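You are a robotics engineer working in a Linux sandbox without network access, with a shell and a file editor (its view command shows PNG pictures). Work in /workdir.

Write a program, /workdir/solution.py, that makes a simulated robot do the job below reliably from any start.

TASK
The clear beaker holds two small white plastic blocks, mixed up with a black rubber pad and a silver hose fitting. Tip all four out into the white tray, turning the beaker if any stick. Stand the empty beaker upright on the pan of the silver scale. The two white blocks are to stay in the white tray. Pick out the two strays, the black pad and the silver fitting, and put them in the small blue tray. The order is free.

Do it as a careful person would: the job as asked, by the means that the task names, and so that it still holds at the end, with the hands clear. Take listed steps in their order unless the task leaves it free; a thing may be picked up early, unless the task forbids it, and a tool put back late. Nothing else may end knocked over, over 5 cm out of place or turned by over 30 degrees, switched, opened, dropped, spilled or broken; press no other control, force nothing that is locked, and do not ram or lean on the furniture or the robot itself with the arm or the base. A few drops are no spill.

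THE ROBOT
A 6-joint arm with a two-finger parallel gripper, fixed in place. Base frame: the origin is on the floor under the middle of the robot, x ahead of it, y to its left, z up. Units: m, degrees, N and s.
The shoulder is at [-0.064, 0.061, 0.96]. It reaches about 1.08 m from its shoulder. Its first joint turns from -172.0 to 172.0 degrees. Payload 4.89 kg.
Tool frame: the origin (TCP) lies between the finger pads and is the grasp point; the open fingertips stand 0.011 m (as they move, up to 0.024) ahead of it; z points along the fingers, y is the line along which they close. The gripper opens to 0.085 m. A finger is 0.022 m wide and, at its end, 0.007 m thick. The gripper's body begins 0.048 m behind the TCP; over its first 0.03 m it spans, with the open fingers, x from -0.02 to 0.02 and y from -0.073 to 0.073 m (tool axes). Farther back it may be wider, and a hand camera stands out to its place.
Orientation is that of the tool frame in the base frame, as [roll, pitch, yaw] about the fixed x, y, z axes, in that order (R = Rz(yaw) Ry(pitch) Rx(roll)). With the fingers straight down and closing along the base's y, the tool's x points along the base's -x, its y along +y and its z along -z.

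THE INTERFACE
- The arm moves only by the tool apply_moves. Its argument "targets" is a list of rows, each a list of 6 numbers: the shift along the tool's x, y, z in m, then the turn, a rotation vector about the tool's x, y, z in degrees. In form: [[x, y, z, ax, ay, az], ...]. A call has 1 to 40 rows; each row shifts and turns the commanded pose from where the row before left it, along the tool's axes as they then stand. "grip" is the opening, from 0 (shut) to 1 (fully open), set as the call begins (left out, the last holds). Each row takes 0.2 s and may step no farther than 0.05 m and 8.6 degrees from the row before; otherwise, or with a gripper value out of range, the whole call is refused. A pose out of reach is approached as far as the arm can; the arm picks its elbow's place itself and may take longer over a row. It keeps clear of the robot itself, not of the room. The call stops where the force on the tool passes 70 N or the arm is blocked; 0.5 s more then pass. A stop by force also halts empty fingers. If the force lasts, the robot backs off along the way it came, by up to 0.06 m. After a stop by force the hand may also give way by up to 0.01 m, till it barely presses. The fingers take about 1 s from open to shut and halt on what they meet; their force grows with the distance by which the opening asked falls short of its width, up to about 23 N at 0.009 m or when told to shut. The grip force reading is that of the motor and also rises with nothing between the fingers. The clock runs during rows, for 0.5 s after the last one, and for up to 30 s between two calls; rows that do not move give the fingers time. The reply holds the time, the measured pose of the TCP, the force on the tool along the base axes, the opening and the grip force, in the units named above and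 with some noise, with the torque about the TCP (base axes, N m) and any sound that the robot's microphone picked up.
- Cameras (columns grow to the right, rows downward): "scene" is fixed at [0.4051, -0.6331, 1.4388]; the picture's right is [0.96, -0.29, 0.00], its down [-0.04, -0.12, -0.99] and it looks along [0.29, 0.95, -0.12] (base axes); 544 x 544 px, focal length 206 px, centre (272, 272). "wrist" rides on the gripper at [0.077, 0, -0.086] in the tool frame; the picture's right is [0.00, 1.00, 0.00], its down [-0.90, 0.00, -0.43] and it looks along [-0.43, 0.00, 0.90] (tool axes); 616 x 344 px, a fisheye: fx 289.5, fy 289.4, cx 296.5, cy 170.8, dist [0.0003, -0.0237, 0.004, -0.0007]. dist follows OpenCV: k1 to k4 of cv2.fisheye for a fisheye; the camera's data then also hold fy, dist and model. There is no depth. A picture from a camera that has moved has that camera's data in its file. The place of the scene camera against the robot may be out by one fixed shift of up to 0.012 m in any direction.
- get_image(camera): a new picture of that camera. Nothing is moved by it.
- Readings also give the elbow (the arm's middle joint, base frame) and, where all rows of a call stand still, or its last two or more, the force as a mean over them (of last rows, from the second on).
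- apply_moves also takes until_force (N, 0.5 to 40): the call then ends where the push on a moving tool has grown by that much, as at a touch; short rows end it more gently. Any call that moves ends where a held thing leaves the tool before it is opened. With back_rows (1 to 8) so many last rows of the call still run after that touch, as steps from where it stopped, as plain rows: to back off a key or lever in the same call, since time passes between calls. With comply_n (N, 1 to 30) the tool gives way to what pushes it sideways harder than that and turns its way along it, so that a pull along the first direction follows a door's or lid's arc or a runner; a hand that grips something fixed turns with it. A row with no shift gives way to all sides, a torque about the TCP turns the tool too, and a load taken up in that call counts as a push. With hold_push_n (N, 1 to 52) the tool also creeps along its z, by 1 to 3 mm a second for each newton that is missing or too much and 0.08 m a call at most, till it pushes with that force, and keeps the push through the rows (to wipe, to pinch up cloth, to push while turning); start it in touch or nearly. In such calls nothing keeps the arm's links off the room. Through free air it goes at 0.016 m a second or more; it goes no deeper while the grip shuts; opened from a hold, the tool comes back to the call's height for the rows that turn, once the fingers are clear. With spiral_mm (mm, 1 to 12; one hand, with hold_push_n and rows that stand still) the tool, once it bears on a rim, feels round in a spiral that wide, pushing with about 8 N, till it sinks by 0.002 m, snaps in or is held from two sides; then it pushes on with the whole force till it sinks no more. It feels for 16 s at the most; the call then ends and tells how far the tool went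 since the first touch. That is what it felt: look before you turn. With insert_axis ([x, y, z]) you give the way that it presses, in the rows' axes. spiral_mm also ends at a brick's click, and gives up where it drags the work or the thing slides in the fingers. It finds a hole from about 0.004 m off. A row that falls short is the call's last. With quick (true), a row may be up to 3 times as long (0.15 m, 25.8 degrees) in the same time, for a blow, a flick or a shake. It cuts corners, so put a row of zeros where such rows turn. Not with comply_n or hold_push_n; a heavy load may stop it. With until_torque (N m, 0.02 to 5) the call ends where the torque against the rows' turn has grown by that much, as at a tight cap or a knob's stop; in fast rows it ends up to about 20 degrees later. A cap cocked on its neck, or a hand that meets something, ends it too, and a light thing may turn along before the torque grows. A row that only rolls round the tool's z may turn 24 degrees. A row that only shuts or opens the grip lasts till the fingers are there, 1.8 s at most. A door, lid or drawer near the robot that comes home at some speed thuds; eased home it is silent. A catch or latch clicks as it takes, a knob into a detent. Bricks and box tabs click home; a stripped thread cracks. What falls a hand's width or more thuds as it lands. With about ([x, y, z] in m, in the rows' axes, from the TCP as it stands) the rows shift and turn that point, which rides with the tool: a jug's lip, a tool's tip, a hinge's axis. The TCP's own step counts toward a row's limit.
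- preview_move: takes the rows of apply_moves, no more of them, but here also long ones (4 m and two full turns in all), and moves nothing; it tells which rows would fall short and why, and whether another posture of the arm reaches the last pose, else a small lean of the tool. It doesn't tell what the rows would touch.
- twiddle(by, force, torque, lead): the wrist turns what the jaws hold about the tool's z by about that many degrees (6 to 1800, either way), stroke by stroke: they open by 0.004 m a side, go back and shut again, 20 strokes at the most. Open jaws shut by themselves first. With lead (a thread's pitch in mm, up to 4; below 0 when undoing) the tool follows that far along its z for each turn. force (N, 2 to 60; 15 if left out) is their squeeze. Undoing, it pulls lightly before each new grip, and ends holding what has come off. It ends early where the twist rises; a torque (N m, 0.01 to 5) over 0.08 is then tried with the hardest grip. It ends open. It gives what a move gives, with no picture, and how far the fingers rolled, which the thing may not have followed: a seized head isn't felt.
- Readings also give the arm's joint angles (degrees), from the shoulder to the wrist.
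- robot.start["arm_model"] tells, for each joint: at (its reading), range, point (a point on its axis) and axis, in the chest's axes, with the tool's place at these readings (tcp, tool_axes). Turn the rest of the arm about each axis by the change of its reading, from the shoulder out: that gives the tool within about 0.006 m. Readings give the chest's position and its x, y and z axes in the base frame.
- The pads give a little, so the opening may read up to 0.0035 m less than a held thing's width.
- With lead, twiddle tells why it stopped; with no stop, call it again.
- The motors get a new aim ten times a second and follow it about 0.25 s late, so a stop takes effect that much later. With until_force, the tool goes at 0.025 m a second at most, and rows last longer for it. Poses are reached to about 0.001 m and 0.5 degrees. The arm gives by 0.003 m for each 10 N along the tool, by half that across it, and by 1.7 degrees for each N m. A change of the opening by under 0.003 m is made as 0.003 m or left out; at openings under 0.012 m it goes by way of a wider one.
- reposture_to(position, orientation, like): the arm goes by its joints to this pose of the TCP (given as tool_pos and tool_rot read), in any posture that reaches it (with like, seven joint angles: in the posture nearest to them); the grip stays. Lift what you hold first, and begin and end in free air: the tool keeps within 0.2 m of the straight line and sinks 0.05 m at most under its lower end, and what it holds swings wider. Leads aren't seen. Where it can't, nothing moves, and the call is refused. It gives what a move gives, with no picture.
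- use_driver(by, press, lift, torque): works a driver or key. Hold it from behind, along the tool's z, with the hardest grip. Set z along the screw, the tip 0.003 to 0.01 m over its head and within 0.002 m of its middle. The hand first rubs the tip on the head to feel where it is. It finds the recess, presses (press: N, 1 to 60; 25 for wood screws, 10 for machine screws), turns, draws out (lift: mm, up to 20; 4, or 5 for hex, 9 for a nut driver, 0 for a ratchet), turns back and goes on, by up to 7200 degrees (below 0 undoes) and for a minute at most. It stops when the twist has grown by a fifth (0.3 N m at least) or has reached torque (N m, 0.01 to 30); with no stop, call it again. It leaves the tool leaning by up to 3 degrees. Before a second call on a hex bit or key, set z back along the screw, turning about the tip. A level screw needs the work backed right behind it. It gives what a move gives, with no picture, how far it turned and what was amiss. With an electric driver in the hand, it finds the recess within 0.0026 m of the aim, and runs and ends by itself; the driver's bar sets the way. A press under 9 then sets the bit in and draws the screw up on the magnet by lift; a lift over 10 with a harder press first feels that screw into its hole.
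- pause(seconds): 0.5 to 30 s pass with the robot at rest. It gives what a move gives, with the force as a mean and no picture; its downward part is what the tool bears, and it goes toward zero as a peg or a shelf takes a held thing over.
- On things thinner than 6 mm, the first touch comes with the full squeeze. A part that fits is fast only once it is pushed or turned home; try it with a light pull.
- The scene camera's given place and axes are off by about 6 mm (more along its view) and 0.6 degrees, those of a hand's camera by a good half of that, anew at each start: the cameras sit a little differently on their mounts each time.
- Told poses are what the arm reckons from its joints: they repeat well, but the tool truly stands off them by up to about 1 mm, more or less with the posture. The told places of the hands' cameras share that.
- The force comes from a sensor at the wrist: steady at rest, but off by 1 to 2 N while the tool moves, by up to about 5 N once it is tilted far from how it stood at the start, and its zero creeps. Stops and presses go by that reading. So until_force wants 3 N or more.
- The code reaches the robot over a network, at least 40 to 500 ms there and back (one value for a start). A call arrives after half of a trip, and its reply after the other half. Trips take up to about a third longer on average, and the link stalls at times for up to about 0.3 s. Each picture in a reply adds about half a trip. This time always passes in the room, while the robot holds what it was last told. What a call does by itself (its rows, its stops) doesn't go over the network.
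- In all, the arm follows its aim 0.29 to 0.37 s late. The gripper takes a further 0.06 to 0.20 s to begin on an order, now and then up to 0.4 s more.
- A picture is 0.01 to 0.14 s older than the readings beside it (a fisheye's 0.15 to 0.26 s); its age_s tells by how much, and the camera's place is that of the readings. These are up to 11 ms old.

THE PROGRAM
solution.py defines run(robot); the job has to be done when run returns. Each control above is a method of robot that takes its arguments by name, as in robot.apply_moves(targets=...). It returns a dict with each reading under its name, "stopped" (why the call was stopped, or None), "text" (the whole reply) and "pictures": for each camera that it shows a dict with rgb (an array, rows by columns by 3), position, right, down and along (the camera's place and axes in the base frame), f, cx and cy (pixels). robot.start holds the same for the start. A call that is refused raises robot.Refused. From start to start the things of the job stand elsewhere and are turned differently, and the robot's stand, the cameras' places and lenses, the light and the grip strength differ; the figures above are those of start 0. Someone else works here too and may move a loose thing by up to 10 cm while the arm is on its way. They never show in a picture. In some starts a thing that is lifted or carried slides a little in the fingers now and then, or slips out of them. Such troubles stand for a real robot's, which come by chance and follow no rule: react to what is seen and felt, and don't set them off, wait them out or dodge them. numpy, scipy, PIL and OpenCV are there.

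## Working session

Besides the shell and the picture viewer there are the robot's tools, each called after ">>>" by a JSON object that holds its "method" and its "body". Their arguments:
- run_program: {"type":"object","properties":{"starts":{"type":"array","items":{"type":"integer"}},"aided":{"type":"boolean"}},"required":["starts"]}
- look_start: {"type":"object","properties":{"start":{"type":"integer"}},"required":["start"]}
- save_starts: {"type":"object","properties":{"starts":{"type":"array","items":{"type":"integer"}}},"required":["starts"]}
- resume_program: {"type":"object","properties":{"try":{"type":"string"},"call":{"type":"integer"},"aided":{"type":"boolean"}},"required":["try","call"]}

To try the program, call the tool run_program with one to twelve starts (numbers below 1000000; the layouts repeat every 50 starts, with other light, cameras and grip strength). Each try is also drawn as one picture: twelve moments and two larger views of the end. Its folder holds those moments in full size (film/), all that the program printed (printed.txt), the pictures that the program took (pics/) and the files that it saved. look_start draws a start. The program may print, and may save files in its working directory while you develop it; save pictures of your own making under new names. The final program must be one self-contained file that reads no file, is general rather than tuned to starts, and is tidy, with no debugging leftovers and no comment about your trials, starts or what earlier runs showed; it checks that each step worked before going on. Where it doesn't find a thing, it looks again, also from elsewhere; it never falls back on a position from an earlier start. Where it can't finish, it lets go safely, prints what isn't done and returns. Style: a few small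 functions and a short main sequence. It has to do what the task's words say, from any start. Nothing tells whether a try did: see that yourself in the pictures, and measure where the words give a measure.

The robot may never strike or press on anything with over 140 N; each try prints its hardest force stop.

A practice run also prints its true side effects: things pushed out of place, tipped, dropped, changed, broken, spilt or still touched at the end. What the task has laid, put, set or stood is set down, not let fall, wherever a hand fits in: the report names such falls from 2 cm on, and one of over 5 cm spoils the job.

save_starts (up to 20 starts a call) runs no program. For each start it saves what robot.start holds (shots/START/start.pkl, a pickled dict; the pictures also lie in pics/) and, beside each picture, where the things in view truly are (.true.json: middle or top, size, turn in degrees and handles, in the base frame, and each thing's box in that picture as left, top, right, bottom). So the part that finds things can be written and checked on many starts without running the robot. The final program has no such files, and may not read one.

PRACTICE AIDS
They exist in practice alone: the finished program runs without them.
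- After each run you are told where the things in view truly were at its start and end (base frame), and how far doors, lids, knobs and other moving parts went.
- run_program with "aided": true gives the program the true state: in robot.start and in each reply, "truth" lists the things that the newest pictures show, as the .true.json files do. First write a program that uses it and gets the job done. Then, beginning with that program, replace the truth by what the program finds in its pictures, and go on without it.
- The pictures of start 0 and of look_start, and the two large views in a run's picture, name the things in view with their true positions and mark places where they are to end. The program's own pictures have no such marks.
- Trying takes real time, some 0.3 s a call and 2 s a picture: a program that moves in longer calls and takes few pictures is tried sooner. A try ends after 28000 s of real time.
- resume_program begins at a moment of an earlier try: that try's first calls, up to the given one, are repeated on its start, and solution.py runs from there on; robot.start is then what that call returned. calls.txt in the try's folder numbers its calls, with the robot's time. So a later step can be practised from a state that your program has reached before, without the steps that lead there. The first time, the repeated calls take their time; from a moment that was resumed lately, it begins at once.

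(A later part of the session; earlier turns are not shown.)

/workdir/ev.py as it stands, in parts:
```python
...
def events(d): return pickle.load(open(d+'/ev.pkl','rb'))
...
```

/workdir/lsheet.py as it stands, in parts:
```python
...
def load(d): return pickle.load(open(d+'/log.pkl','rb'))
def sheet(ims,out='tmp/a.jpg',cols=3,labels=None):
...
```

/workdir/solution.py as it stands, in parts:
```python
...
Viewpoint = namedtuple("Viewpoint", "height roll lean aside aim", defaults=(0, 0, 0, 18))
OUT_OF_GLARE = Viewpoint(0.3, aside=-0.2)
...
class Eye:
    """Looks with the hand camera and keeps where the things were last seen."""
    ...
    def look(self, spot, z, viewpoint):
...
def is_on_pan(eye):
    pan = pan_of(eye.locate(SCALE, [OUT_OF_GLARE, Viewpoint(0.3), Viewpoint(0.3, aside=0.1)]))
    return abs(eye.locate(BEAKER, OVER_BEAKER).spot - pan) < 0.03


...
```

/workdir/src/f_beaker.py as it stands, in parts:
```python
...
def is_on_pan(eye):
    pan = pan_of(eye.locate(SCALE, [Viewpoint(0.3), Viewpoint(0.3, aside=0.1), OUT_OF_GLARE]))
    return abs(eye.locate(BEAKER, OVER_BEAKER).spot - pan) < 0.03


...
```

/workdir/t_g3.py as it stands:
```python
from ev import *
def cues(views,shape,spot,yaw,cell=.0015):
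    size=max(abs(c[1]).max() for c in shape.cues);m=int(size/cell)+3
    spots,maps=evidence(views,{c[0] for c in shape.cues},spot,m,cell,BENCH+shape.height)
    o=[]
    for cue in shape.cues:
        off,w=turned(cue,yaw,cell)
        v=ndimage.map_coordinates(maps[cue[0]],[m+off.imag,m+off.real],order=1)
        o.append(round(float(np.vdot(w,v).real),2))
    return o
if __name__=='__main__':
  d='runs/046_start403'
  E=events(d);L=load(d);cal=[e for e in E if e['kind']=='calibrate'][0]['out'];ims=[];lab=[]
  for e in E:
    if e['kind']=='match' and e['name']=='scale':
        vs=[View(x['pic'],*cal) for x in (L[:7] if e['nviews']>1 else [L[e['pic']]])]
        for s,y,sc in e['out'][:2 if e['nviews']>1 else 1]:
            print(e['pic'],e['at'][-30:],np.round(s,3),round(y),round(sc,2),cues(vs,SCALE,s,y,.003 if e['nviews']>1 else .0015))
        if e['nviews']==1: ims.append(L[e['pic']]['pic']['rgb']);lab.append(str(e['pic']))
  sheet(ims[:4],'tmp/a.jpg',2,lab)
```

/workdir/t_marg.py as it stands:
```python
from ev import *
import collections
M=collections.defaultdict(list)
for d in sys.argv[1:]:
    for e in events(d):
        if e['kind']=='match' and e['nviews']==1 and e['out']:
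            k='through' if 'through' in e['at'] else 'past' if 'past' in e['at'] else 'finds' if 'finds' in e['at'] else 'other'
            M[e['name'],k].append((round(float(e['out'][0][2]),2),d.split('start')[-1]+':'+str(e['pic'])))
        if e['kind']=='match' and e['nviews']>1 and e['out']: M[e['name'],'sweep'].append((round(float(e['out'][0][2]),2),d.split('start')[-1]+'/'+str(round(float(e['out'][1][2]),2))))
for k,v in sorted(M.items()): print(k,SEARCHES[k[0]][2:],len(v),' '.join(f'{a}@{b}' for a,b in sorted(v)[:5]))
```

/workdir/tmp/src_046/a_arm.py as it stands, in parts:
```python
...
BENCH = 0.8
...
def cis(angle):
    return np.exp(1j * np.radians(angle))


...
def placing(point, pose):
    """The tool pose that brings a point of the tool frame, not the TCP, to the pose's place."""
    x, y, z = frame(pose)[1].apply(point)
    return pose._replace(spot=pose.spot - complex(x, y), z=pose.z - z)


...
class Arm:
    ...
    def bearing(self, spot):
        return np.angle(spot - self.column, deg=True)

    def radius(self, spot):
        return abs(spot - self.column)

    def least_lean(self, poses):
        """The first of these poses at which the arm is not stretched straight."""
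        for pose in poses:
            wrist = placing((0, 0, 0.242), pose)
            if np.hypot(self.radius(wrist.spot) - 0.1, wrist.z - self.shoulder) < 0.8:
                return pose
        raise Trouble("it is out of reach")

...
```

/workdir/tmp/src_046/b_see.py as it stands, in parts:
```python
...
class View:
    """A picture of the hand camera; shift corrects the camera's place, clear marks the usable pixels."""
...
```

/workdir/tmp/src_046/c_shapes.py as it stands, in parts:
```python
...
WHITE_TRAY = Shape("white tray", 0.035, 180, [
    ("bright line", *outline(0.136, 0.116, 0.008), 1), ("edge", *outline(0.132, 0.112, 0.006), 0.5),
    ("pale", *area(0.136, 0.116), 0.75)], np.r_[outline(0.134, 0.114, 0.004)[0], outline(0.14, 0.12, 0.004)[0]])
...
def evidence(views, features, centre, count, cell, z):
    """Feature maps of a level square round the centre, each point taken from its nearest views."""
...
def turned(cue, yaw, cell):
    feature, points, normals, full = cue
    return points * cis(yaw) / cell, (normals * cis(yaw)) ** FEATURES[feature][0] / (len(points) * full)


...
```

```bash
cd /workdir; python - <<'E'
from ev import *
for d in ('runs/047_start436','runs/047_start433'):
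    print(d);E=events(d)
    for e in E[:200]:
        if e['kind']=='match' and e['name'] in('white tray',): print('  ',e['pic'],e['nviews'],e['at'][-24:],[(np.round(o[0],3).item(),round(o[1]),round(float(o[2]),2)) for o in e['out'][:2]])
        if e['kind']=='trouble': print('  TROUBLE',e['at'],e['out'])
        if e['kind']=='take_beaker': break
E=events('runs/047_start436')
for e in [e for e in E if e['kind']=='move'][-14:]: print(e['n'],e['at'][-40:],e['rows'],np.round(e['tool_pos'],3).tolist(),np.round(e['tool_rot']).tolist(),np.round(e['joint angles']).tolist(),e['stopped'])
E
python ev.py x runs/047_start229; python t_marg.py runs/047_*
```

```text
runs/047_start436
   7 7 attempts/survey/finds [((-0.023-0.861j), 133, 0.1), ((0.861+0.471j), 44, 0.1)]
   17 8 attempts/survey/finds [((-0.035-0.805j), 135, 0.2), ((-0.043-0.872j), 45, 0.19)]
  TROUBLE attempts/survey the white tray did not show
   24 7 attempts/survey/finds [((0.032-0.799j), 134, 0.1), ((0.861+0.471j), 44, 0.09)]
   32 8 attempts/survey/finds [((-0.044-0.796j), 135, 0.19), ((-0.031-0.886j), 45, 0.18)]
  TROUBLE attempts/survey the white tray did not show
  TROUBLE attempts/survey/sweep/travel/go the arm fell short
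  TROUBLE attempts/survey/sweep/travel/go the arm fell short
  TROUBLE attempts/survey/sweep/travel/go the arm fell short
  TROUBLE go the arm fell short
runs/047_start433
   7 7 attempts/survey/finds [((0.002-0.914j), 134, 0.11), ((0.748+0.061j), 70, 0.1)]
   17 8 attempts/survey/finds [((-0.034-0.811j), 135, 0.19), ((-0.035-0.886j), 45, 0.13)]
   18 1 mpts/survey/finds/locate [((-0.134-0.884j), 135, 0.01), ((0.042-0.917j), 91, 0.0)]
   19 1 mpts/survey/finds/locate [((-0.123-0.766j), 135, 0.01), ((-0.001-0.888j), 134, 0.01)]
   20 1 mpts/survey/finds/locate [((-0.103-0.916j), 46, 0.03), ((-0.091-0.778j), 135, 0.02)]
  TROUBLE attempts/survey the white tray did not show
   27 7 attempts/survey/finds [((0.001-0.915j), 134, 0.12), ((0.75+0.06j), 71, 0.12)]
   35 8 attempts/survey/finds [((-0.047-0.798j), 135, 0.16), ((-0.035-0.887j), 45, 0.14)]
  TROUBLE attempts/survey the white tray did not show
   42 7 attempts/survey/finds [((0.751+0.059j), 72, 0.17), ((-0.003-0.901j), 71, 0.1)]
   43 1 mpts/survey/finds/locate [((0.751+0.059j), 72, 0.69), ((0.642+0.097j), 71, 0.11)]
111 attempts/let_go/grip 1 [-0.09, -0.72, 1.061] [-180.0, 1.0, 89.0] [-112.0, 32.0, 0.0, 60.0, 94.0, 90.0, -21.0] None
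112 attempts/survey/sweep/grip 1 [-0.09, -0.72, 1.061] [-180.0, 1.0, 89.0] [-112.0, 32.0, 0.0, 60.0, 94.0, 90.0, -21.0] None
113 attempts/survey/sweep/travel/go/follow 15 [-0.09, -0.72, 1.063] [-180.0, 1.0, 89.0] [-112.0, 32.0, 0.0, 60.0, 93.0, 90.0, -21.0] None
114 attempts/let_go/go/follow 2 [-0.09, -0.72, 1.063] [-180.0, 1.0, 89.0] [-112.0, 32.0, 0.0, 60.0, 93.0, 90.0, -21.0] None
115 attempts/let_go/grip 1 [-0.09, -0.72, 1.063] [-180.0, 1.0, 89.0] [-112.0, 32.0, 0.0, 60.0, 93.0, 90.0, -21.0] None
116 attempts/survey/sweep/grip 1 [-0.09, -0.72, 1.063] [-180.0, 1.0, 89.0] [-112.0, 32.0, 0.0, 60.0, 93.0, 90.0, -21.0] None
117 attempts/survey/sweep/travel/go/follow 15 [-0.09, -0.72, 1.063] [-180.0, 1.0, 89.0] [-112.0, 32.0, 0.0, 60.0, 93.0, 90.0, -21.0] None
118 attempts/let_go/go/follow 2 [-0.09, -0.72, 1.063] [-180.0, 1.0, 89.0] [-112.0, 32.0, 0.0, 60.0, 93.0, 90.0, -21.0] None
119 attempts/let_go/grip 1 [-0.09, -0.72, 1.063] [-180.0, 1.0, 89.0] [-112.0, 32.0, 0.0, 60.0, 93.0, 90.0, -21.0] None
120 attempts/survey/sweep/grip 1 [-0.09, -0.72, 1.063] [-180.0, 1.0, 89.0] [-112.0, 32.0, 0.0, 60.0, 93.0, 90.0, -21.0] None
121 attempts/survey/sweep/travel/go/follow 15 [-0.09, -0.72, 1.063] [-180.0, 1.0, 89.0] [-112.0, 32.0, 0.0, 60.0, 93.0, 90.0, -21.0] None
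122 let_go/go/follow 2 [-0.09, -0.72, 1.063] [-180.0, 1.0, 89.0] [-112.0, 32.0, 0.0, 60.0, 93.0, 90.0, -21.0] None
123 let_go/grip 1 [-0.09, -0.72, 1.063] [-180.0, 1.0, 89.0] [-112.0, 32.0, 0.0, 60.0, 93.0, 90.0, -21.0] None
124 go/follow 4 [-0.09, -0.72, 1.063] [-180.0, 1.0, 89.0] [-112.0, 32.0, 0.0, 60.0, 93.0, 90.0, -21.0] None

== runs/047_start229
  plan_pour -74;  shows_through_beaker True;   #65 t157 attempts/weigh/stand_beaker/feel/follow {'until_force': 4} z0.8854 w69.6 f[-2.5  1.7 -2. ] stopped in row 22: the force on the tool changed by as much 
  is_on_pan True;
  parts pic20 fitting7:0.91 pad6:0.92 block17:0.91;
  parts pic21 fitting7:0.91 pad6:0.92 block17:0.91;
  parts pic22 fitting7:0.91 pad6:0.92 block17:0.91;
  parts pic23 fitting7:0.91 pad6:0.92 block17:0.91 block10:0.82;
  parts pic24 fitting7:0.92 pad6:0.91 block17:0.96;
  parts pic25 fitting7:0.92 pad6:0.91 block17:0.96;
  parts pic26 fitting7:0.92 pad6:0.91 block17:0.96;
  parts pic27 fitting7:0.92 pad6:0.91 block17:0.96 block10:0.79;  pick fitting merit5.3 w15 o24 16.0;  covered_in [];  covered_in [364];
  parts pic30 pad6:0.91 block17:0.95;
  parts pic31 pad6:0.91 block17:0.95;
  parts pic32 pad6:0.91 block17:0.95;
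  parts pic33 pad6:0.91 block17:0.95 block10:0.80;  pick pad merit2.9 w15 o24 Trouble the fingers did not get down between the parts;   #134 t304 sort_strays/move_to_blue/pick/lower/feel/follow {'until_force': 4} z0.8387 w24.8 f[-0.1 -0.2  1.4] stopped in row 13: the force on the tool changed by as much 
  trouble the fingers did not get down between the parts;  covered_in [368];
  parts pic35 pad6:0.92 block17:0.94;
  parts pic36 pad6:0.92 block17:0.94;
  parts pic37 pad6:0.92 block17:0.94;
  parts pic38 pad6:0.92 block17:0.94 block10:0.81;  drag_free drag ;   #157 t356 sort_strays/drag_free/lower/feel/follow {'until_force': 4} z0.8485 w0.0 f[ 0.6 -0.5  1.6] stopped in row 10: the force on the tool changed by as much 

  parts pic39 pad6:0.94 block17:0.94;
  parts pic40 pad6:0.94 block17:0.94;
  parts pic41 pad6:0.94 block17:0.94;
  parts pic42 pad6:0.94 block17:0.94;  pick pad merit3.7 w15 o24 Trouble the fingers did not get down between the parts;   #177 t406 sort_strays/move_to_blue/pick/lower/feel/follow {'until_force': 4} z0.8388 w23.6 f[ 0.  -0.2  1.1] stopped in row 13: the force on the tool changed by as much 
  trouble the fingers did not get down between the parts;  covered_in [365];
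  parts pic44 pad6:0.92 block17:0.96;
  parts pic45 pad6:0.92 block17:0.96;
  parts pic46 pad6:0.92 block17:0.96;
  parts pic47 pad6:0.92 block17:0.96 block10:0.80;  drag_free drag ;   #200 t459 sort_strays/drag_free/lower/feel/follow {'until_force': 4} z0.8483 w0.0 f[ 0.  -0.1  2.1] stopped in row 10: the force on the tool changed by as much 

  parts pic48 pad6:0.93 block17:0.93;
  parts pic49 pad6:0.93 block17:0.93;
  parts pic50 pad6:0.93 block17:0.93;
  parts pic51 pad6:0.93 block17:0.93;  drag_free drag ;   #219 t506 sort_strays/drag_free/lower/feel/follow {'until_force': 4} z0.8431 w0.0 f[ 1.1 -0.6  1.6] stopped in row 12: the force on the tool changed by as much 

  parts pic52 pad6:0.94 block17:0.95;
  parts pic53 pad6:0.94 block17:0.95;
  parts pic54 pad6:0.94 block17:0.95;
  parts pic55 pad6:0.94 block17:0.95 block10:0.79;  pick pad merit3.4 w15 o24 14.8;  covered_in [370];  covered_in [368, 199];  is_on_pan True;
  parts pic60 block17:0.84;
  parts pic61 block17:0.84;
  parts pic62 block17:0.84;
  parts pic63 block17:0.84 block10:0.79;('beaker', 'finds') (0.41, 0.48) 12 0.75@239:10 0.8@439:10 0.83@429:10 0.85@314:10 0.86@326:10
('beaker', 'other') (0.41, 0.48) 33 0.79@439:11 0.83@432:11 0.83@432:19 0.84@403:20 0.84@430:11
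('beaker', 'sweep') (0.41, 0.48) 12 0.63@430/0.28 0.66@432/0.31 0.66@433/0.3 0.69@429/0.29 0.7@437/0.3
('blue tray', 'finds') (0.45, 0.55) 12 0.82@436:7 0.86@437:7 0.89@430:7 0.92@403:7 0.94@229:7
('blue tray', 'other') (0.45, 0.55) 46 0.89@429:25 0.91@229:56 0.92@429:22 0.93@403:26 0.94@229:28
('blue tray', 'sweep') (0.45, 0.55) 12 0.82@433/0.03 0.86@239/0.23 0.87@430/0.04 0.87@436/0.02 0.9@326/0.13
('scale', 'finds') (0.33, 0.28) 12 0.81@430:9 0.82@436:8 0.83@403:10 0.85@229:9 0.86@239:9
('scale', 'other') (0.33, 0.28) 22 0.76@430:27 0.77@430:18 0.79@239:27 0.8@229:58 0.8@326:18
('scale', 'past') (0.33, 0.28) 11 0.5@326:16 0.58@430:16 0.61@229:16 0.61@429:16 0.61@433:52
('scale', 'sweep') (0.33, 0.28) 12 0.41@403/0.39 0.51@436/0.23 0.59@433/0.24 0.64@229/0.23 0.68@239/0.27
('white tray', 'finds') (0.17, 0.32) 15 0.01@433:18 0.01@433:19 0.03@433:20 0.21@403:8 0.65@229:8
('white tray', 'other') (0.17, 0.32) 50 0.85@229:60 0.85@403:25 0.87@229:20 0.87@229:48 0.91@403:21
('white tray', 'past') (0.17, 0.32) 13 0.1@433:48 0.47@403:14 0.47@433:46 0.59@433:49 0.68@430:13
('white tray', 'sweep') (0.17, 0.32) 19 0.1@436/0.09 0.1@436/0.1 0.11@433/0.1 0.12@433/0.12 0.16@433/0.14
('white tray', 'through') (0.17, 0.32) 12 0.21@433:47 0.28@433:50 0.46@314:14 0.47@229:14 0.51@239:14
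```

```bash
cd /workdir && cat > t_w2.py <<'E'
from t_g3 import *
def cues(views,shape,spot,yaw,cell=.0015):
    size=max(abs(c[1]).max() for c in shape.cues);m=int(size/cell)+3
    spots,maps=evidence(views,{c[0] for c in shape.cues},spot,m,cell,BENCH+shape.height)
    o=[]
    for cue in shape.cues:
        off,w=turned(cue,yaw,cell)
        v=ndimage.map_coordinates(maps[cue[0]],[m+off.imag,m+off.real],order=1)
        o.append(round(float(np.vdot(w,v).real),2))
    return o
if __name__=='__main__':
  ims=[];lab=[]
  for d,T,pics in (('runs/047_start436',(.853-.057j,-164),[2,3,13]),('runs/047_start433',(.751+.062j,71),[3,43,47]),('runs/047_start403',(.759+.005j,34),[3,8,14])):
    E=events(d);L=load(d);cal=[e for e in E if e['kind']=='calibrate'][0]['out']
    print(d,cues([View(x['pic'],*cal) for x in L[:7]],WHITE_TRAY,*T,.003))
    for k in pics:
        v=View(L[k]['pic'],*cal);print(k,L[k]['tag'][-20:],cues([v],WHITE_TRAY,*T,.003),cues([v],WHITE_TRAY,*T,.0015))
        ims.append(L[k]['pic']['rgb']);lab.append(d[-3:]+' '+str(k))
  sheet(ims,'tmp/a.jpg',3,lab)
E
python t_w2.py
```

```text
runs/047_start436 [0.04, 0.61, 1.33]
2 fan [0.03, 0.32, 1.33] [0.01, 0.18, 1.33]
3 fan [0.03, 0.67, 1.33] [0.0, 0.29, 1.33]
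13 fan [0.0, 0.13, 0.46] [0.0, 0.07, 0.51]
runs/047_start433 [0.1, 0.75, 1.33]
3 fan [0.01, 0.45, 1.33] [0.0, 0.21, 1.33]
43 te/look/view/picture [0.4, 1.11, 1.33] [0.38, 1.11, 1.33]
47 rough_beaker/picture [0.05, 0.65, 1.32] [0.09, 0.63, 1.33]
runs/047_start403 [0.27, 0.93, 1.33]
3 fan [0.3, 1.04, 1.33] [0.25, 0.64, 1.33]
8 te/look/view/picture [0.14, 1.27, 1.33] [0.18, 0.76, 1.33]
14 te/look/view/picture [0.54, 1.0, 1.33] [0.55, 0.88, 1.33]
```

View /workdir/tmp/a.jpg

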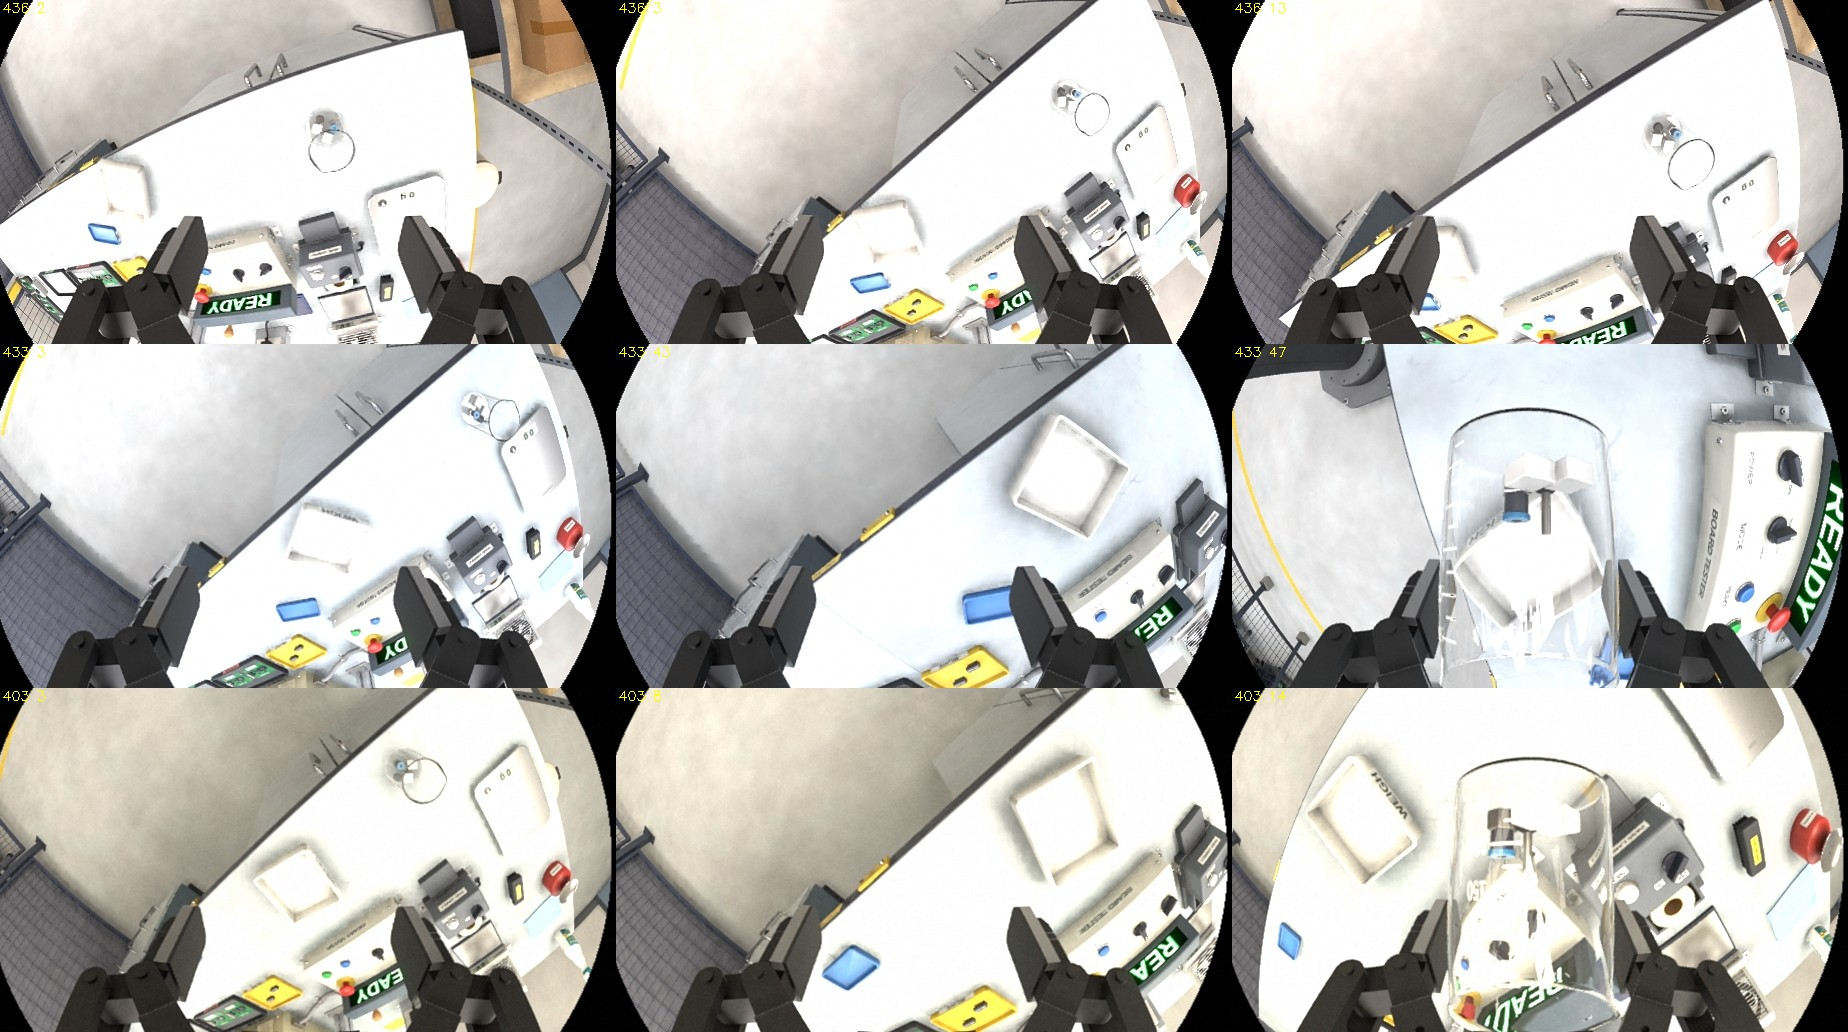

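```bash
cd /workdir && python - <<'E'
from ev import *
from PIL import Image
for d in ('runs/047_start436','runs/047_start433','runs/047_start403','runs/047_start430'):
    L=load(d);print(d)
    for k in [0,1,2,3,4,5,6,7,8,9,10,12,14]+([43,44,45,46,47,53,56,60] if '433' in d else [17,20,21,22] if '436' not in d else []):
        rgb=L[k]['pic']['rgb'].astype(float)
        print(f"{k}:{rgb[290:330,90:130].mean():.0f}/{rgb[:,60:550].mean():.0f}/{(rgb.min(2)>248).mean():.2f}",end=' ')
    print()
ims=[np.array(Image.open(f'runs/047_start{n}/pics/000_scene.png').convert('RGB'))[270:544,100:544] for n in (436,433,403,430)]
sheet([cv2.resize(i,None,fx=1.7,fy=1.7,interpolation=cv2.INTER_CUBIC) for i in ims],'tmp/a.jpg',2,['436','433','403','430'])
E
```

```text
runs/047_start436
0:49/168/0.19 1:58/188/0.30 2:45/192/0.32 3:53/196/0.33 4:43/183/0.18 5:44/177/0.08 6:48/168/0.02 7:49/175/0.25 8:51/198/0.40 9:48/205/0.41 10:56/176/0.25 12:41/185/0.31 14:49/187/0.26 
runs/047_start433
0:58/167/0.15 1:44/159/0.02 2:44/183/0.15 3:47/198/0.33 4:37/186/0.22 5:36/169/0.04 6:52/190/0.18 7:51/183/0.14 8:50/192/0.24 9:51/192/0.25 10:53/170/0.20 12:50/185/0.17 14:42/184/0.16 43:47/191/0.16 44:47/198/0.07 45:36/191/0.11 46:44/193/0.17 47:45/202/0.15 53:33/141/0.04 56:63/205/0.09 60:63/201/0.05 
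runs/047_start403
0:46/167/0.17 1:58/181/0.26 2:36/183/0.23 3:43/182/0.20 4:38/174/0.15 5:42/166/0.06 6:44/154/0.01 7:43/155/0.15 8:48/190/0.27 9:46/193/0.16 10:50/200/0.39 12:41/206/0.40 14:55/203/0.38 17:50/197/0.30 20:51/193/0.32 21:52/203/0.25 22:49/197/0.20 
runs/047_start430
0:31/126/0.00 1:40/140/0.00 2:30/156/0.01 3:31/138/0.00 4:33/142/0.00 5:32/137/0.00 6:35/130/0.00 7:39/130/0.00 8:31/145/0.00 9:36/151/0.03 10:36/172/0.02 12:32/152/0.00 14:37/152/0.00 17:35/133/0.00 20:36/163/0.00 21:37/168/0.00 22:138/151/0.00 
```

View /workdir/tmp/a.jpg

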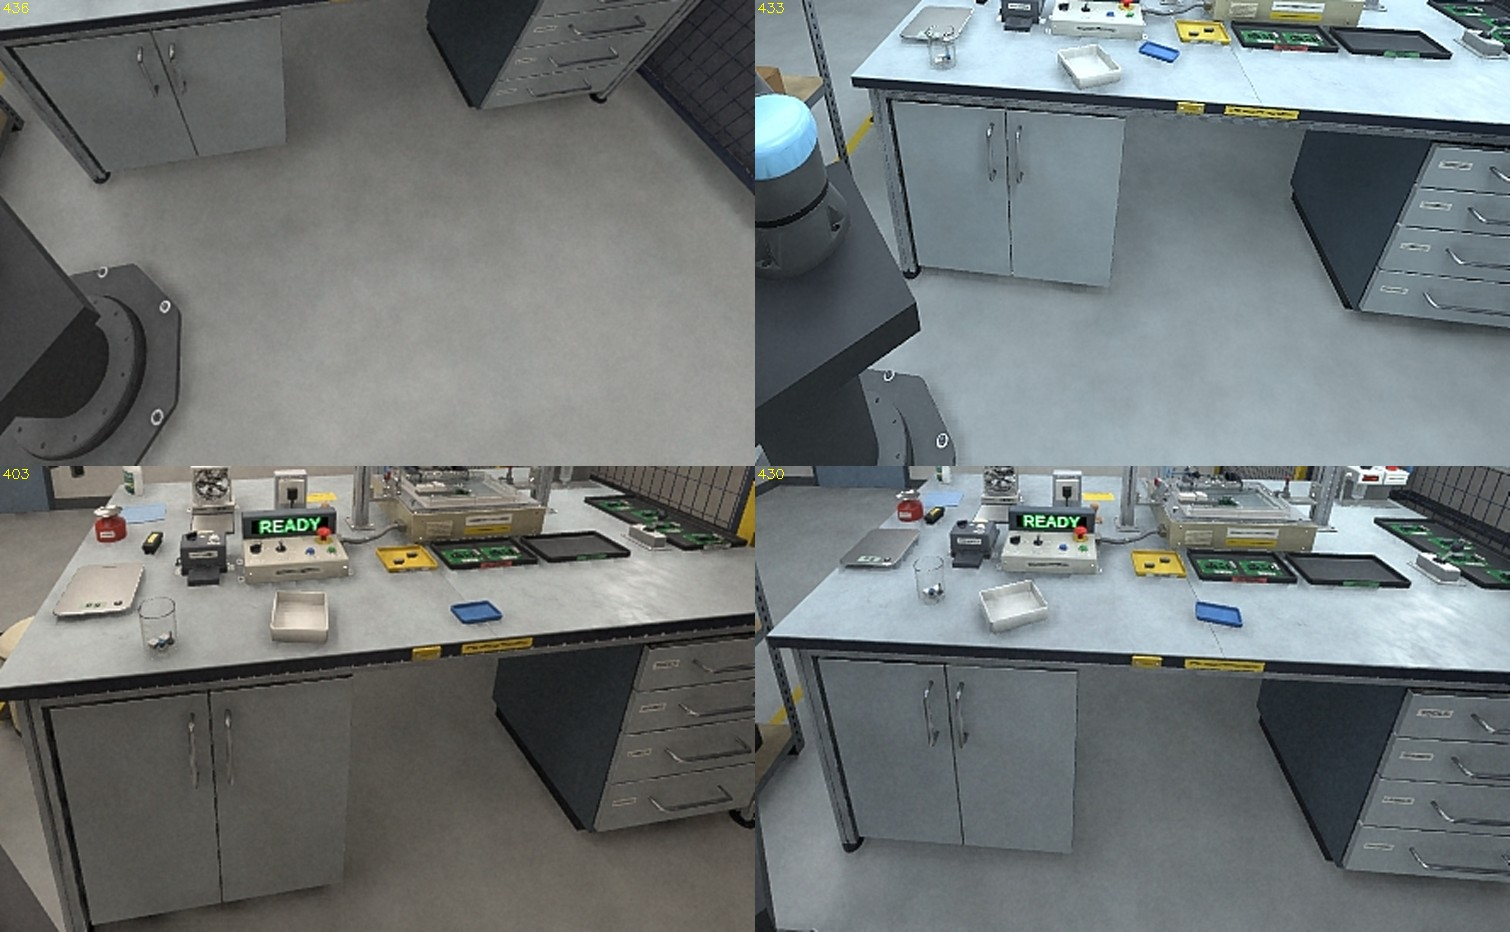

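```bash
cd /workdir; cat t_light.py; ls shots | wc -l; python - <<'E'
import glob,numpy as np
from PIL import Image
rows={}
for d in glob.glob('/workdir/runs/0[2-4]*_start*'):
    f=sorted(glob.glob(d+'/pics/*_wrist.png'))
    if len(f)<8: continue
    a=np.array(Image.open(f[0]).convert('RGB')).astype(float);b=np.array(Image.open(f[3]).convert('RGB')).astype(float)
    rows[d.split('start')[-1]]=(round((b.min(2)>248).mean(),2),round((a.min(2)>248).mean(),2),round(a[:,60:550].mean()))
r=sorted(rows.items(),key=lambda x:-x[1][0]);print(len(r),[(k,*map(float,v)) for k,v in r[:20]])
E
```

```text
from ev import *
def stats(rgb):
    rgb=np.float32(rgb)[:200,110:500];g=rgb.mean(2);m=(g>90)&(g<240)&(np.ptp(rgb,axis=2)<70)
    c=np.median(rgb[m]/g[m][:,None],0);hp=g-cv2.medianBlur(np.float32(g),3);gr=np.hypot(cv2.Sobel(g,-1,1,0),cv2.Sobel(g,-1,0,1));gs=smooth(g,1.5);gr2=np.hypot(cv2.Sobel(gs,-1,1,0),cv2.Sobel(gs,-1,0,1))
    return g.mean(),(g>248).mean()*100,(c[2]-c[0])*100,(c[1]-1)*100,np.percentile(abs(hp[m]),75),np.percentile(gr,99)/np.percentile(gr2,99)
R={int(d.split('/')[-1]):stats(pickle.load(open(d+'/start.pkl','rb'))['pictures']['wrist']['rgb']) for d in glob.glob('shots/???')}
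for i,n in enumerate(('mean','sat','blue','green','noise','sharp')):
    o=sorted(R,key=lambda k:R[k][i]);print(n,' '.join(f'{k}={R[k][i]:.1f}' for k in o[:4]),'... med %.1f ...'%R[o[len(o)//2]][i],' '.join(f'{k}={R[k][i]:.1f}' for k in o[-4:]))
for d in('032_start150','032_start156','031_start135','031_start132'): print(d,np.array(stats(load('runs/'+d)[0]['pic']['rgb'])))
160
120 [('436', 0.32, 0.26, 193.0), ('229', 0.32, 0.05, 187.0), ('331', 0.23, 0.23, 190.0), ('403', 0.23, 0.26, 196.0), ('433', 0.15, 0.06, 182.0), ('50', 0.14, 0.07, 185.0), ('273', 0.12, 0.11, 186.0), ('162', 0.08, 0.08, 166.0), ('130', 0.08, 0.04, 178.0), ('156', 0.06, 0.04, 180.0), ('155', 0.04, 0.01, 148.0), ('404', 0.04, 0.0, 142.0), ('59', 0.04, 0.01, 148.0), ('106', 0.04, 0.05, 165.0), ('150', 0.03, 0.01, 140.0), ('170', 0.03, 0.0, 148.0), ('58', 0.03, 0.0, 142.0), ('60', 0.03, 0.0, 136.0), ('405', 0.03, 0.02, 167.0), ('52', 0.02, 0.03, 174.0)]
```

>>> {"method": "save_starts", "body": {"starts": [450,451,452,453,454,455,456,457,458,459,460,461,462,463,464,465,466,467,468,469]}}

```text
shots/450: start.pkl, pics/000_scene.true.json, pics/000_wrist.true.json
shots/451: start.pkl, pics/000_scene.true.json, pics/000_wrist.true.json
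shots/452: start.pkl, pics/000_scene.true.json, pics/000_wrist.true.json
shots/453: start.pkl, pics/000_scene.true.json, pics/000_wrist.true.json
shots/454: start.pkl, pics/000_scene.true.json, pics/000_wrist.true.json
shots/455: start.pkl, pics/000_scene.true.json, pics/000_wrist.true.json
shots/456: start.pkl, pics/000_scene.true.json, pics/000_wrist.true.json
shots/457: start.pkl, pics/000_scene.true.json, pics/000_wrist.true.json
shots/458: start.pkl, pics/000_scene.true.json, pics/000_wrist.true.json
shots/459: start.pkl, pics/000_scene.true.json, pics/000_wrist.true.json
shots/460: start.pkl, pics/000_scene.true.json, pics/000_wrist.true.json
shots/461: start.pkl, pics/000_scene.true.json, pics/000_wrist.true.json
shots/462: start.pkl, pics/000_scene.true.json, pics/000_wrist.true.json
shots/463: start.pkl, pics/000_scene.true.json, pics/000_wrist.true.json
shots/464: start.pkl, pics/000_scene.true.json, pics/000_wrist.true.json
shots/465: start.pkl, pics/000_scene.true.json, pics/000_wrist.true.json
shots/466: start.pkl, pics/000_scene.true.json, pics/000_wrist.true.json
shots/467: start.pkl, pics/000_scene.true.json, pics/000_wrist.true.json
shots/468: start.pkl, pics/000_scene.true.json, pics/000_wrist.true.json
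shots/469: start.pkl, pics/000_scene.true.json, pics/000_wrist.true.json
```

>>> {"method": "save_starts", "body": {"starts": [470,471,472,473,474,475,476,477,478,479,480,481,482,483,484,485,486,487,488,489]}}

```text
shots/470: start.pkl, pics/000_scene.true.json, pics/000_wrist.true.json
shots/471: start.pkl, pics/000_scene.true.json, pics/000_wrist.true.json
shots/472: start.pkl, pics/000_scene.true.json, pics/000_wrist.true.json
shots/473: start.pkl, pics/000_scene.true.json, pics/000_wrist.true.json
shots/474: start.pkl, pics/000_scene.true.json, pics/000_wrist.true.json
shots/475: start.pkl, pics/000_scene.true.json, pics/000_wrist.true.json
shots/476: start.pkl, pics/000_scene.true.json, pics/000_wrist.true.json
shots/477: start.pkl, pics/000_scene.true.json, pics/000_wrist.true.json
shots/478: start.pkl, pics/000_scene.true.json, pics/000_wrist.true.json
shots/479: start.pkl, pics/000_scene.true.json, pics/000_wrist.true.json
shots/480: start.pkl, pics/000_scene.true.json, pics/000_wrist.true.json
shots/481: start.pkl, pics/000_scene.true.json, pics/000_wrist.true.json
shots/482: start.pkl, pics/000_scene.true.json, pics/000_wrist.true.json
shots/483: start.pkl, pics/000_scene.true.json, pics/000_wrist.true.json
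shots/484: start.pkl, pics/000_scene.true.json, pics/000_wrist.true.json
shots/485: start.pkl, pics/000_scene.true.json, pics/000_wrist.true.json
shots/486: start.pkl, pics/000_scene.true.json, pics/000_wrist.true.json
shots/487: start.pkl, pics/000_scene.true.json, pics/000_wrist.true.json
shots/488: start.pkl, pics/000_scene.true.json, pics/000_wrist.true.json
shots/489: start.pkl, pics/000_scene.true.json, pics/000_wrist.true.json
```

>>> {"method": "save_starts", "body": {"starts": [500,501,502,503,504,505,506,507,508,509,510,511,512,513,514,515,516,517,518,519]}}

```text
shots/500: start.pkl, pics/000_scene.true.json, pics/000_wrist.true.json
shots/501: start.pkl, pics/000_scene.true.json, pics/000_wrist.true.json
shots/502: start.pkl, pics/000_scene.true.json, pics/000_wrist.true.json
shots/503: start.pkl, pics/000_scene.true.json, pics/000_wrist.true.json
shots/504: start.pkl, pics/000_scene.true.json, pics/000_wrist.true.json
shots/505: start.pkl, pics/000_scene.true.json, pics/000_wrist.true.json
shots/506: start.pkl, pics/000_scene.true.json, pics/000_wrist.true.json
shots/507: start.pkl, pics/000_scene.true.json, pics/000_wrist.true.json
shots/508: start.pkl, pics/000_scene.true.json, pics/000_wrist.true.json
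shots/509: start.pkl, pics/000_scene.true.json, pics/000_wrist.true.json
shots/510: start.pkl, pics/000_scene.true.json, pics/000_wrist.true.json
shots/511: start.pkl, pics/000_scene.true.json, pics/000_wrist.true.json
shots/512: start.pkl, pics/000_scene.true.json, pics/000_wrist.true.json
shots/513: start.pkl, pics/000_scene.true.json, pics/000_wrist.true.json
shots/514: start.pkl, pics/000_scene.true.json, pics/000_wrist.true.json
shots/515: start.pkl, pics/000_scene.true.json, pics/000_wrist.true.json
shots/516: start.pkl, pics/000_scene.true.json, pics/000_wrist.true.json
shots/517: start.pkl, pics/000_scene.true.json, pics/000_wrist.true.json
shots/518: start.pkl, pics/000_scene.true.json, pics/000_wrist.true.json
shots/519: start.pkl, pics/000_scene.true.json, pics/000_wrist.true.json
```

>>> {"method": "save_starts", "body": {"starts": [520,521,522,523,524,525,526,527,528,529,530,531,532,533,534,535,536,537,538,539]}}

```text
shots/520: start.pkl, pics/000_scene.true.json, pics/000_wrist.true.json
shots/521: start.pkl, pics/000_scene.true.json, pics/000_wrist.true.json
shots/522: start.pkl, pics/000_scene.true.json, pics/000_wrist.true.json
shots/523: start.pkl, pics/000_scene.true.json, pics/000_wrist.true.json
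shots/524: start.pkl, pics/000_scene.true.json, pics/000_wrist.true.json
shots/525: start.pkl, pics/000_scene.true.json, pics/000_wrist.true.json
shots/526: start.pkl, pics/000_scene.true.json, pics/000_wrist.true.json
shots/527: start.pkl, pics/000_scene.true.json, pics/000_wrist.true.json
shots/528: start.pkl, pics/000_scene.true.json, pics/000_wrist.true.json
shots/529: start.pkl, pics/000_scene.true.json, pics/000_wrist.true.json
shots/530: start.pkl, pics/000_scene.true.json, pics/000_wrist.true.json
shots/531: start.pkl, pics/000_scene.true.json, pics/000_wrist.true.json
shots/532: start.pkl, pics/000_scene.true.json, pics/000_wrist.true.json
shots/533: start.pkl, pics/000_scene.true.json, pics/000_wrist.true.json
shots/534: start.pkl, pics/000_scene.true.json, pics/000_wrist.true.json
shots/535: start.pkl, pics/000_scene.true.json, pics/000_wrist.true.json
shots/536: start.pkl, pics/000_scene.true.json, pics/000_wrist.true.json
shots/537: start.pkl, pics/000_scene.true.json, pics/000_wrist.true.json
shots/538: start.pkl, pics/000_scene.true.json, pics/000_wrist.true.json
shots/539: start.pkl, pics/000_scene.true.json, pics/000_wrist.true.json
```

>>> {"method": "save_starts", "body": {"starts": [550,551,552,553,554,555,556,557,558,559,560,561,562,563,564,565,566,567,568,569]}}

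```text
shots/550: start.pkl, pics/000_scene.true.json, pics/000_wrist.true.json
shots/551: start.pkl, pics/000_scene.true.json, pics/000_wrist.true.json
shots/552: start.pkl, pics/000_scene.true.json, pics/000_wrist.true.json
shots/553: start.pkl, pics/000_scene.true.json, pics/000_wrist.true.json
shots/554: start.pkl, pics/000_scene.true.json, pics/000_wrist.true.json
shots/555: start.pkl, pics/000_scene.true.json, pics/000_wrist.true.json
shots/556: start.pkl, pics/000_scene.true.json, pics/000_wrist.true.json
shots/557: start.pkl, pics/000_scene.true.json, pics/000_wrist.true.json
shots/558: start.pkl, pics/000_scene.true.json, pics/000_wrist.true.json
shots/559: start.pkl, pics/000_scene.true.json, pics/000_wrist.true.json
shots/560: start.pkl, pics/000_scene.true.json, pics/000_wrist.true.json
shots/561: start.pkl, pics/000_scene.true.json, pics/000_wrist.true.json
shots/562: start.pkl, pics/000_scene.true.json, pics/000_wrist.true.json
shots/563: start.pkl, pics/000_scene.true.json, pics/000_wrist.true.json
shots/564: start.pkl, pics/000_scene.true.json, pics/000_wrist.true.json
shots/565: start.pkl, pics/000_scene.true.json, pics/000_wrist.true.json
shots/566: start.pkl, pics/000_scene.true.json, pics/000_wrist.true.json
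shots/567: start.pkl, pics/000_scene.true.json, pics/000_wrist.true.json
shots/568: start.pkl, pics/000_scene.true.json, pics/000_wrist.true.json
shots/569: start.pkl, pics/000_scene.true.json, pics/000_wrist.true.json
```

>>> {"method": "save_starts", "body": {"starts": [570,571,572,573,574,575,576,577,578,579,580,581,582,583,584,585,586,587,588,589]}}

```text
shots/570: start.pkl, pics/000_scene.true.json, pics/000_wrist.true.json
shots/571: start.pkl, pics/000_scene.true.json, pics/000_wrist.true.json
shots/572: start.pkl, pics/000_scene.true.json, pics/000_wrist.true.json
shots/573: start.pkl, pics/000_scene.true.json, pics/000_wrist.true.json
shots/574: start.pkl, pics/000_scene.true.json, pics/000_wrist.true.json
shots/575: start.pkl, pics/000_scene.true.json, pics/000_wrist.true.json
shots/576: start.pkl, pics/000_scene.true.json, pics/000_wrist.true.json
shots/577: start.pkl, pics/000_scene.true.json, pics/000_wrist.true.json
shots/578: start.pkl, pics/000_scene.true.json, pics/000_wrist.true.json
shots/579: start.pkl, pics/000_scene.true.json, pics/000_wrist.true.json
shots/580: start.pkl, pics/000_scene.true.json, pics/000_wrist.true.json
shots/581: start.pkl, pics/000_scene.true.json, pics/000_wrist.true.json
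shots/582: start.pkl, pics/000_scene.true.json, pics/000_wrist.true.json
shots/583: start.pkl, pics/000_scene.true.json, pics/000_wrist.true.json
shots/584: start.pkl, pics/000_scene.true.json, pics/000_wrist.true.json
shots/585: start.pkl, pics/000_scene.true.json, pics/000_wrist.true.json
shots/586: start.pkl, pics/000_scene.true.json, pics/000_wrist.true.json
shots/587: start.pkl, pics/000_scene.true.json, pics/000_wrist.true.json
shots/588: start.pkl, pics/000_scene.true.json, pics/000_wrist.true.json
shots/589: start.pkl, pics/000_scene.true.json, pics/000_wrist.true.json
```

```bash
cd /workdir && python - <<'E'
import glob,pickle,numpy as np,json
R={}
for d in glob.glob('shots/*'):
    try: a=pickle.load(open(d+'/start.pkl','rb'))['pictures']['wrist']['rgb'].astype(float)
    except Exception: continue
    R[int(d.split('/')[-1])]=(round(float(a[:,60:550].mean())),round(float((a.min(2)>248).mean()),2))
o=sorted(R,key=lambda k:-R[k][0]);print(len(o),[(k,*R[k]) for k in o[:22]]);print([(k,*R[k]) for k in o[-8:]])
E
grep -h "truly, at the start" -r runs/*/ 2>/dev/null | head -1; ls shots/450/pics; python - <<'E'
import glob,json,numpy as np,collections
B=collections.defaultdict(list)
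for f in glob.glob('/workdir/shots/*/pics/000_scene.true.json'):
    T=json.load(open(f));T=T if isinstance(T,list) else T.get('things',T)
    for t in T:
        if t['name'] in('lab beaker','weighing tray','spacer tray','bench scale') and 'centre' in t:
            s=complex(*t['centre'][:2])-(-.0+0j);B[t['name']].append((np.angle(s,deg=True),abs(s)))
for k,v in B.items(): v=np.array(v);print(k,len(v),v.min(0).round(2),v.max(0).round(2))
E
```

```text
280 [(507, 200, 0.26), (566, 193, 0.11), (519, 191, 0.06), (331, 190, 0.23), (229, 187, 0.05), (318, 186, 0.05), (273, 186, 0.11), (239, 185, 0.13), (314, 183, 0.09), (3, 182, 0.04), (570, 181, 0.05), (460, 178, 0.01), (510, 178, 0.04), (502, 178, 0.03), (309, 178, 0.04), (517, 177, 0.03), (4, 177, 0.04), (306, 176, 0.05), (203, 176, 0.04), (267, 176, 0.06), (281, 175, 0.04), (462, 174, 0.05)]
[(522, 112, 0.0), (588, 112, 0.0), (526, 111, 0.0), (483, 109, 0.0), (206, 109, 0.0), (482, 104, 0.0), (573, 103, 0.0), (576, 102, 0.0)]
000_scene.json
000_scene.png
000_scene.true.json
000_wrist.json
000_wrist.png
000_wrist.true.json
lab beaker 280 [-38.26   0.42] [45.38  0.76]
weighing tray 280 [-69.69   0.58] [16.38  0.89]
spacer tray 280 [-84.02   0.73] [5.23 1.09]
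bench scale 49 [38.08  0.7 ] [49.99  0.86]
```

```bash
cd /workdir && python - <<'E'
import glob,json,numpy as np,collections,pickle
B=collections.defaultdict(dict)
for f in glob.glob('/workdir/shots/*/pics/000_*.true.json'):
    n=int(f.split('/')[3])%50
    T=json.load(open(f));T=T if isinstance(T,list) else T.get('things',T)
    for t in T:
        p=t.get('centre',t.get('top'))
        if t['name'] in('lab beaker','weighing tray','spacer tray','bench scale pan') and p:
            s=complex(*p[:2]);B[n][t['name']]=f"{np.angle(s,deg=True):.0f}/{abs(s):.2f}"
            if t['name']=='bench scale pan':B[n]['yaw']=t['yaw']
for n in sorted(B):
    b=B[n]
    if float(b['weighing tray'].split('/')[0])<-12 or b.get('yaw')!=-45: print(n,b)
print(pickle.load(open('shots/450/start.pkl','rb'))['arm_model']['point'][0])
E
```

```text
16 {'lab beaker': '8/0.59', 'weighing tray': '-28/0.62', 'bench scale pan': '22/0.89', 'yaw': -90.0, 'spacer tray': '-46/0.76'}
22 {'lab beaker': '-38/0.49', 'weighing tray': '-70/0.60', 'bench scale pan': '-22/0.90', 'yaw': -135.0, 'spacer tray': '-84/0.82'}
[0.06, 0.0, 0.0]
```

```bash
cd /workdir
python - <<'E'
def sub(p,a,b):
    s=open(p).read();assert s.count(a)==1,(p,a);open(p,'w').write(s.replace(a,b))
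sub('src/a_arm.py','''        """The first of these poses at which the arm is not stretched straight."""
        for pose in poses:
            wrist = placing((0, 0, 0.242), pose)
            if np.hypot(self.radius(wrist.spot) - 0.1, wrist.z - self.shoulder) < 0.8:
''','''        """The first of these poses at which the arm is neither stretched straight nor turned back to the robot."""
        for pose in poses:
            wrist = placing((0, 0, 0.242), pose)
            stretch = np.hypot(self.radius(wrist.spot) - 0.1, wrist.z - self.shoulder)
            if stretch < 0.8 and abs(self.bearing(wrist.spot)) < 100:
''')
sub('src/f_beaker.py','[Viewpoint(0.3), Viewpoint(0.3, aside=0.1), OUT_OF_GLARE]))','[OUT_OF_GLARE, Viewpoint(0.3), Viewpoint(0.3, aside=0.1)]))')
E
./build.sh assist; cat >> solution.py <<'E'
_survey=Eye.survey
def arc_look(self):
    b=[self.arm.bearing(p.spot) for p in self.places.values()]
    for t in np.linspace(max(b),min(b),5): self.look(self.arm.column+.7*cis(t),BENCH,Viewpoint(.35))
def tray_look(self):
    w=self.places['white tray']
    for vp in (Viewpoint(.3,aside=-.2),Viewpoint(.3),Viewpoint(.24),Viewpoint(.18),Viewpoint(.25,lean=30),Viewpoint(.3,aside=.2)): self.look(w.spot,BENCH+.035,vp)
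def survey(self):
    first=not self.places
    _survey(self)
    if first: arc_look(self);tray_look(self)
Eye.survey=survey
E
```

```text
1078 solution.py
```

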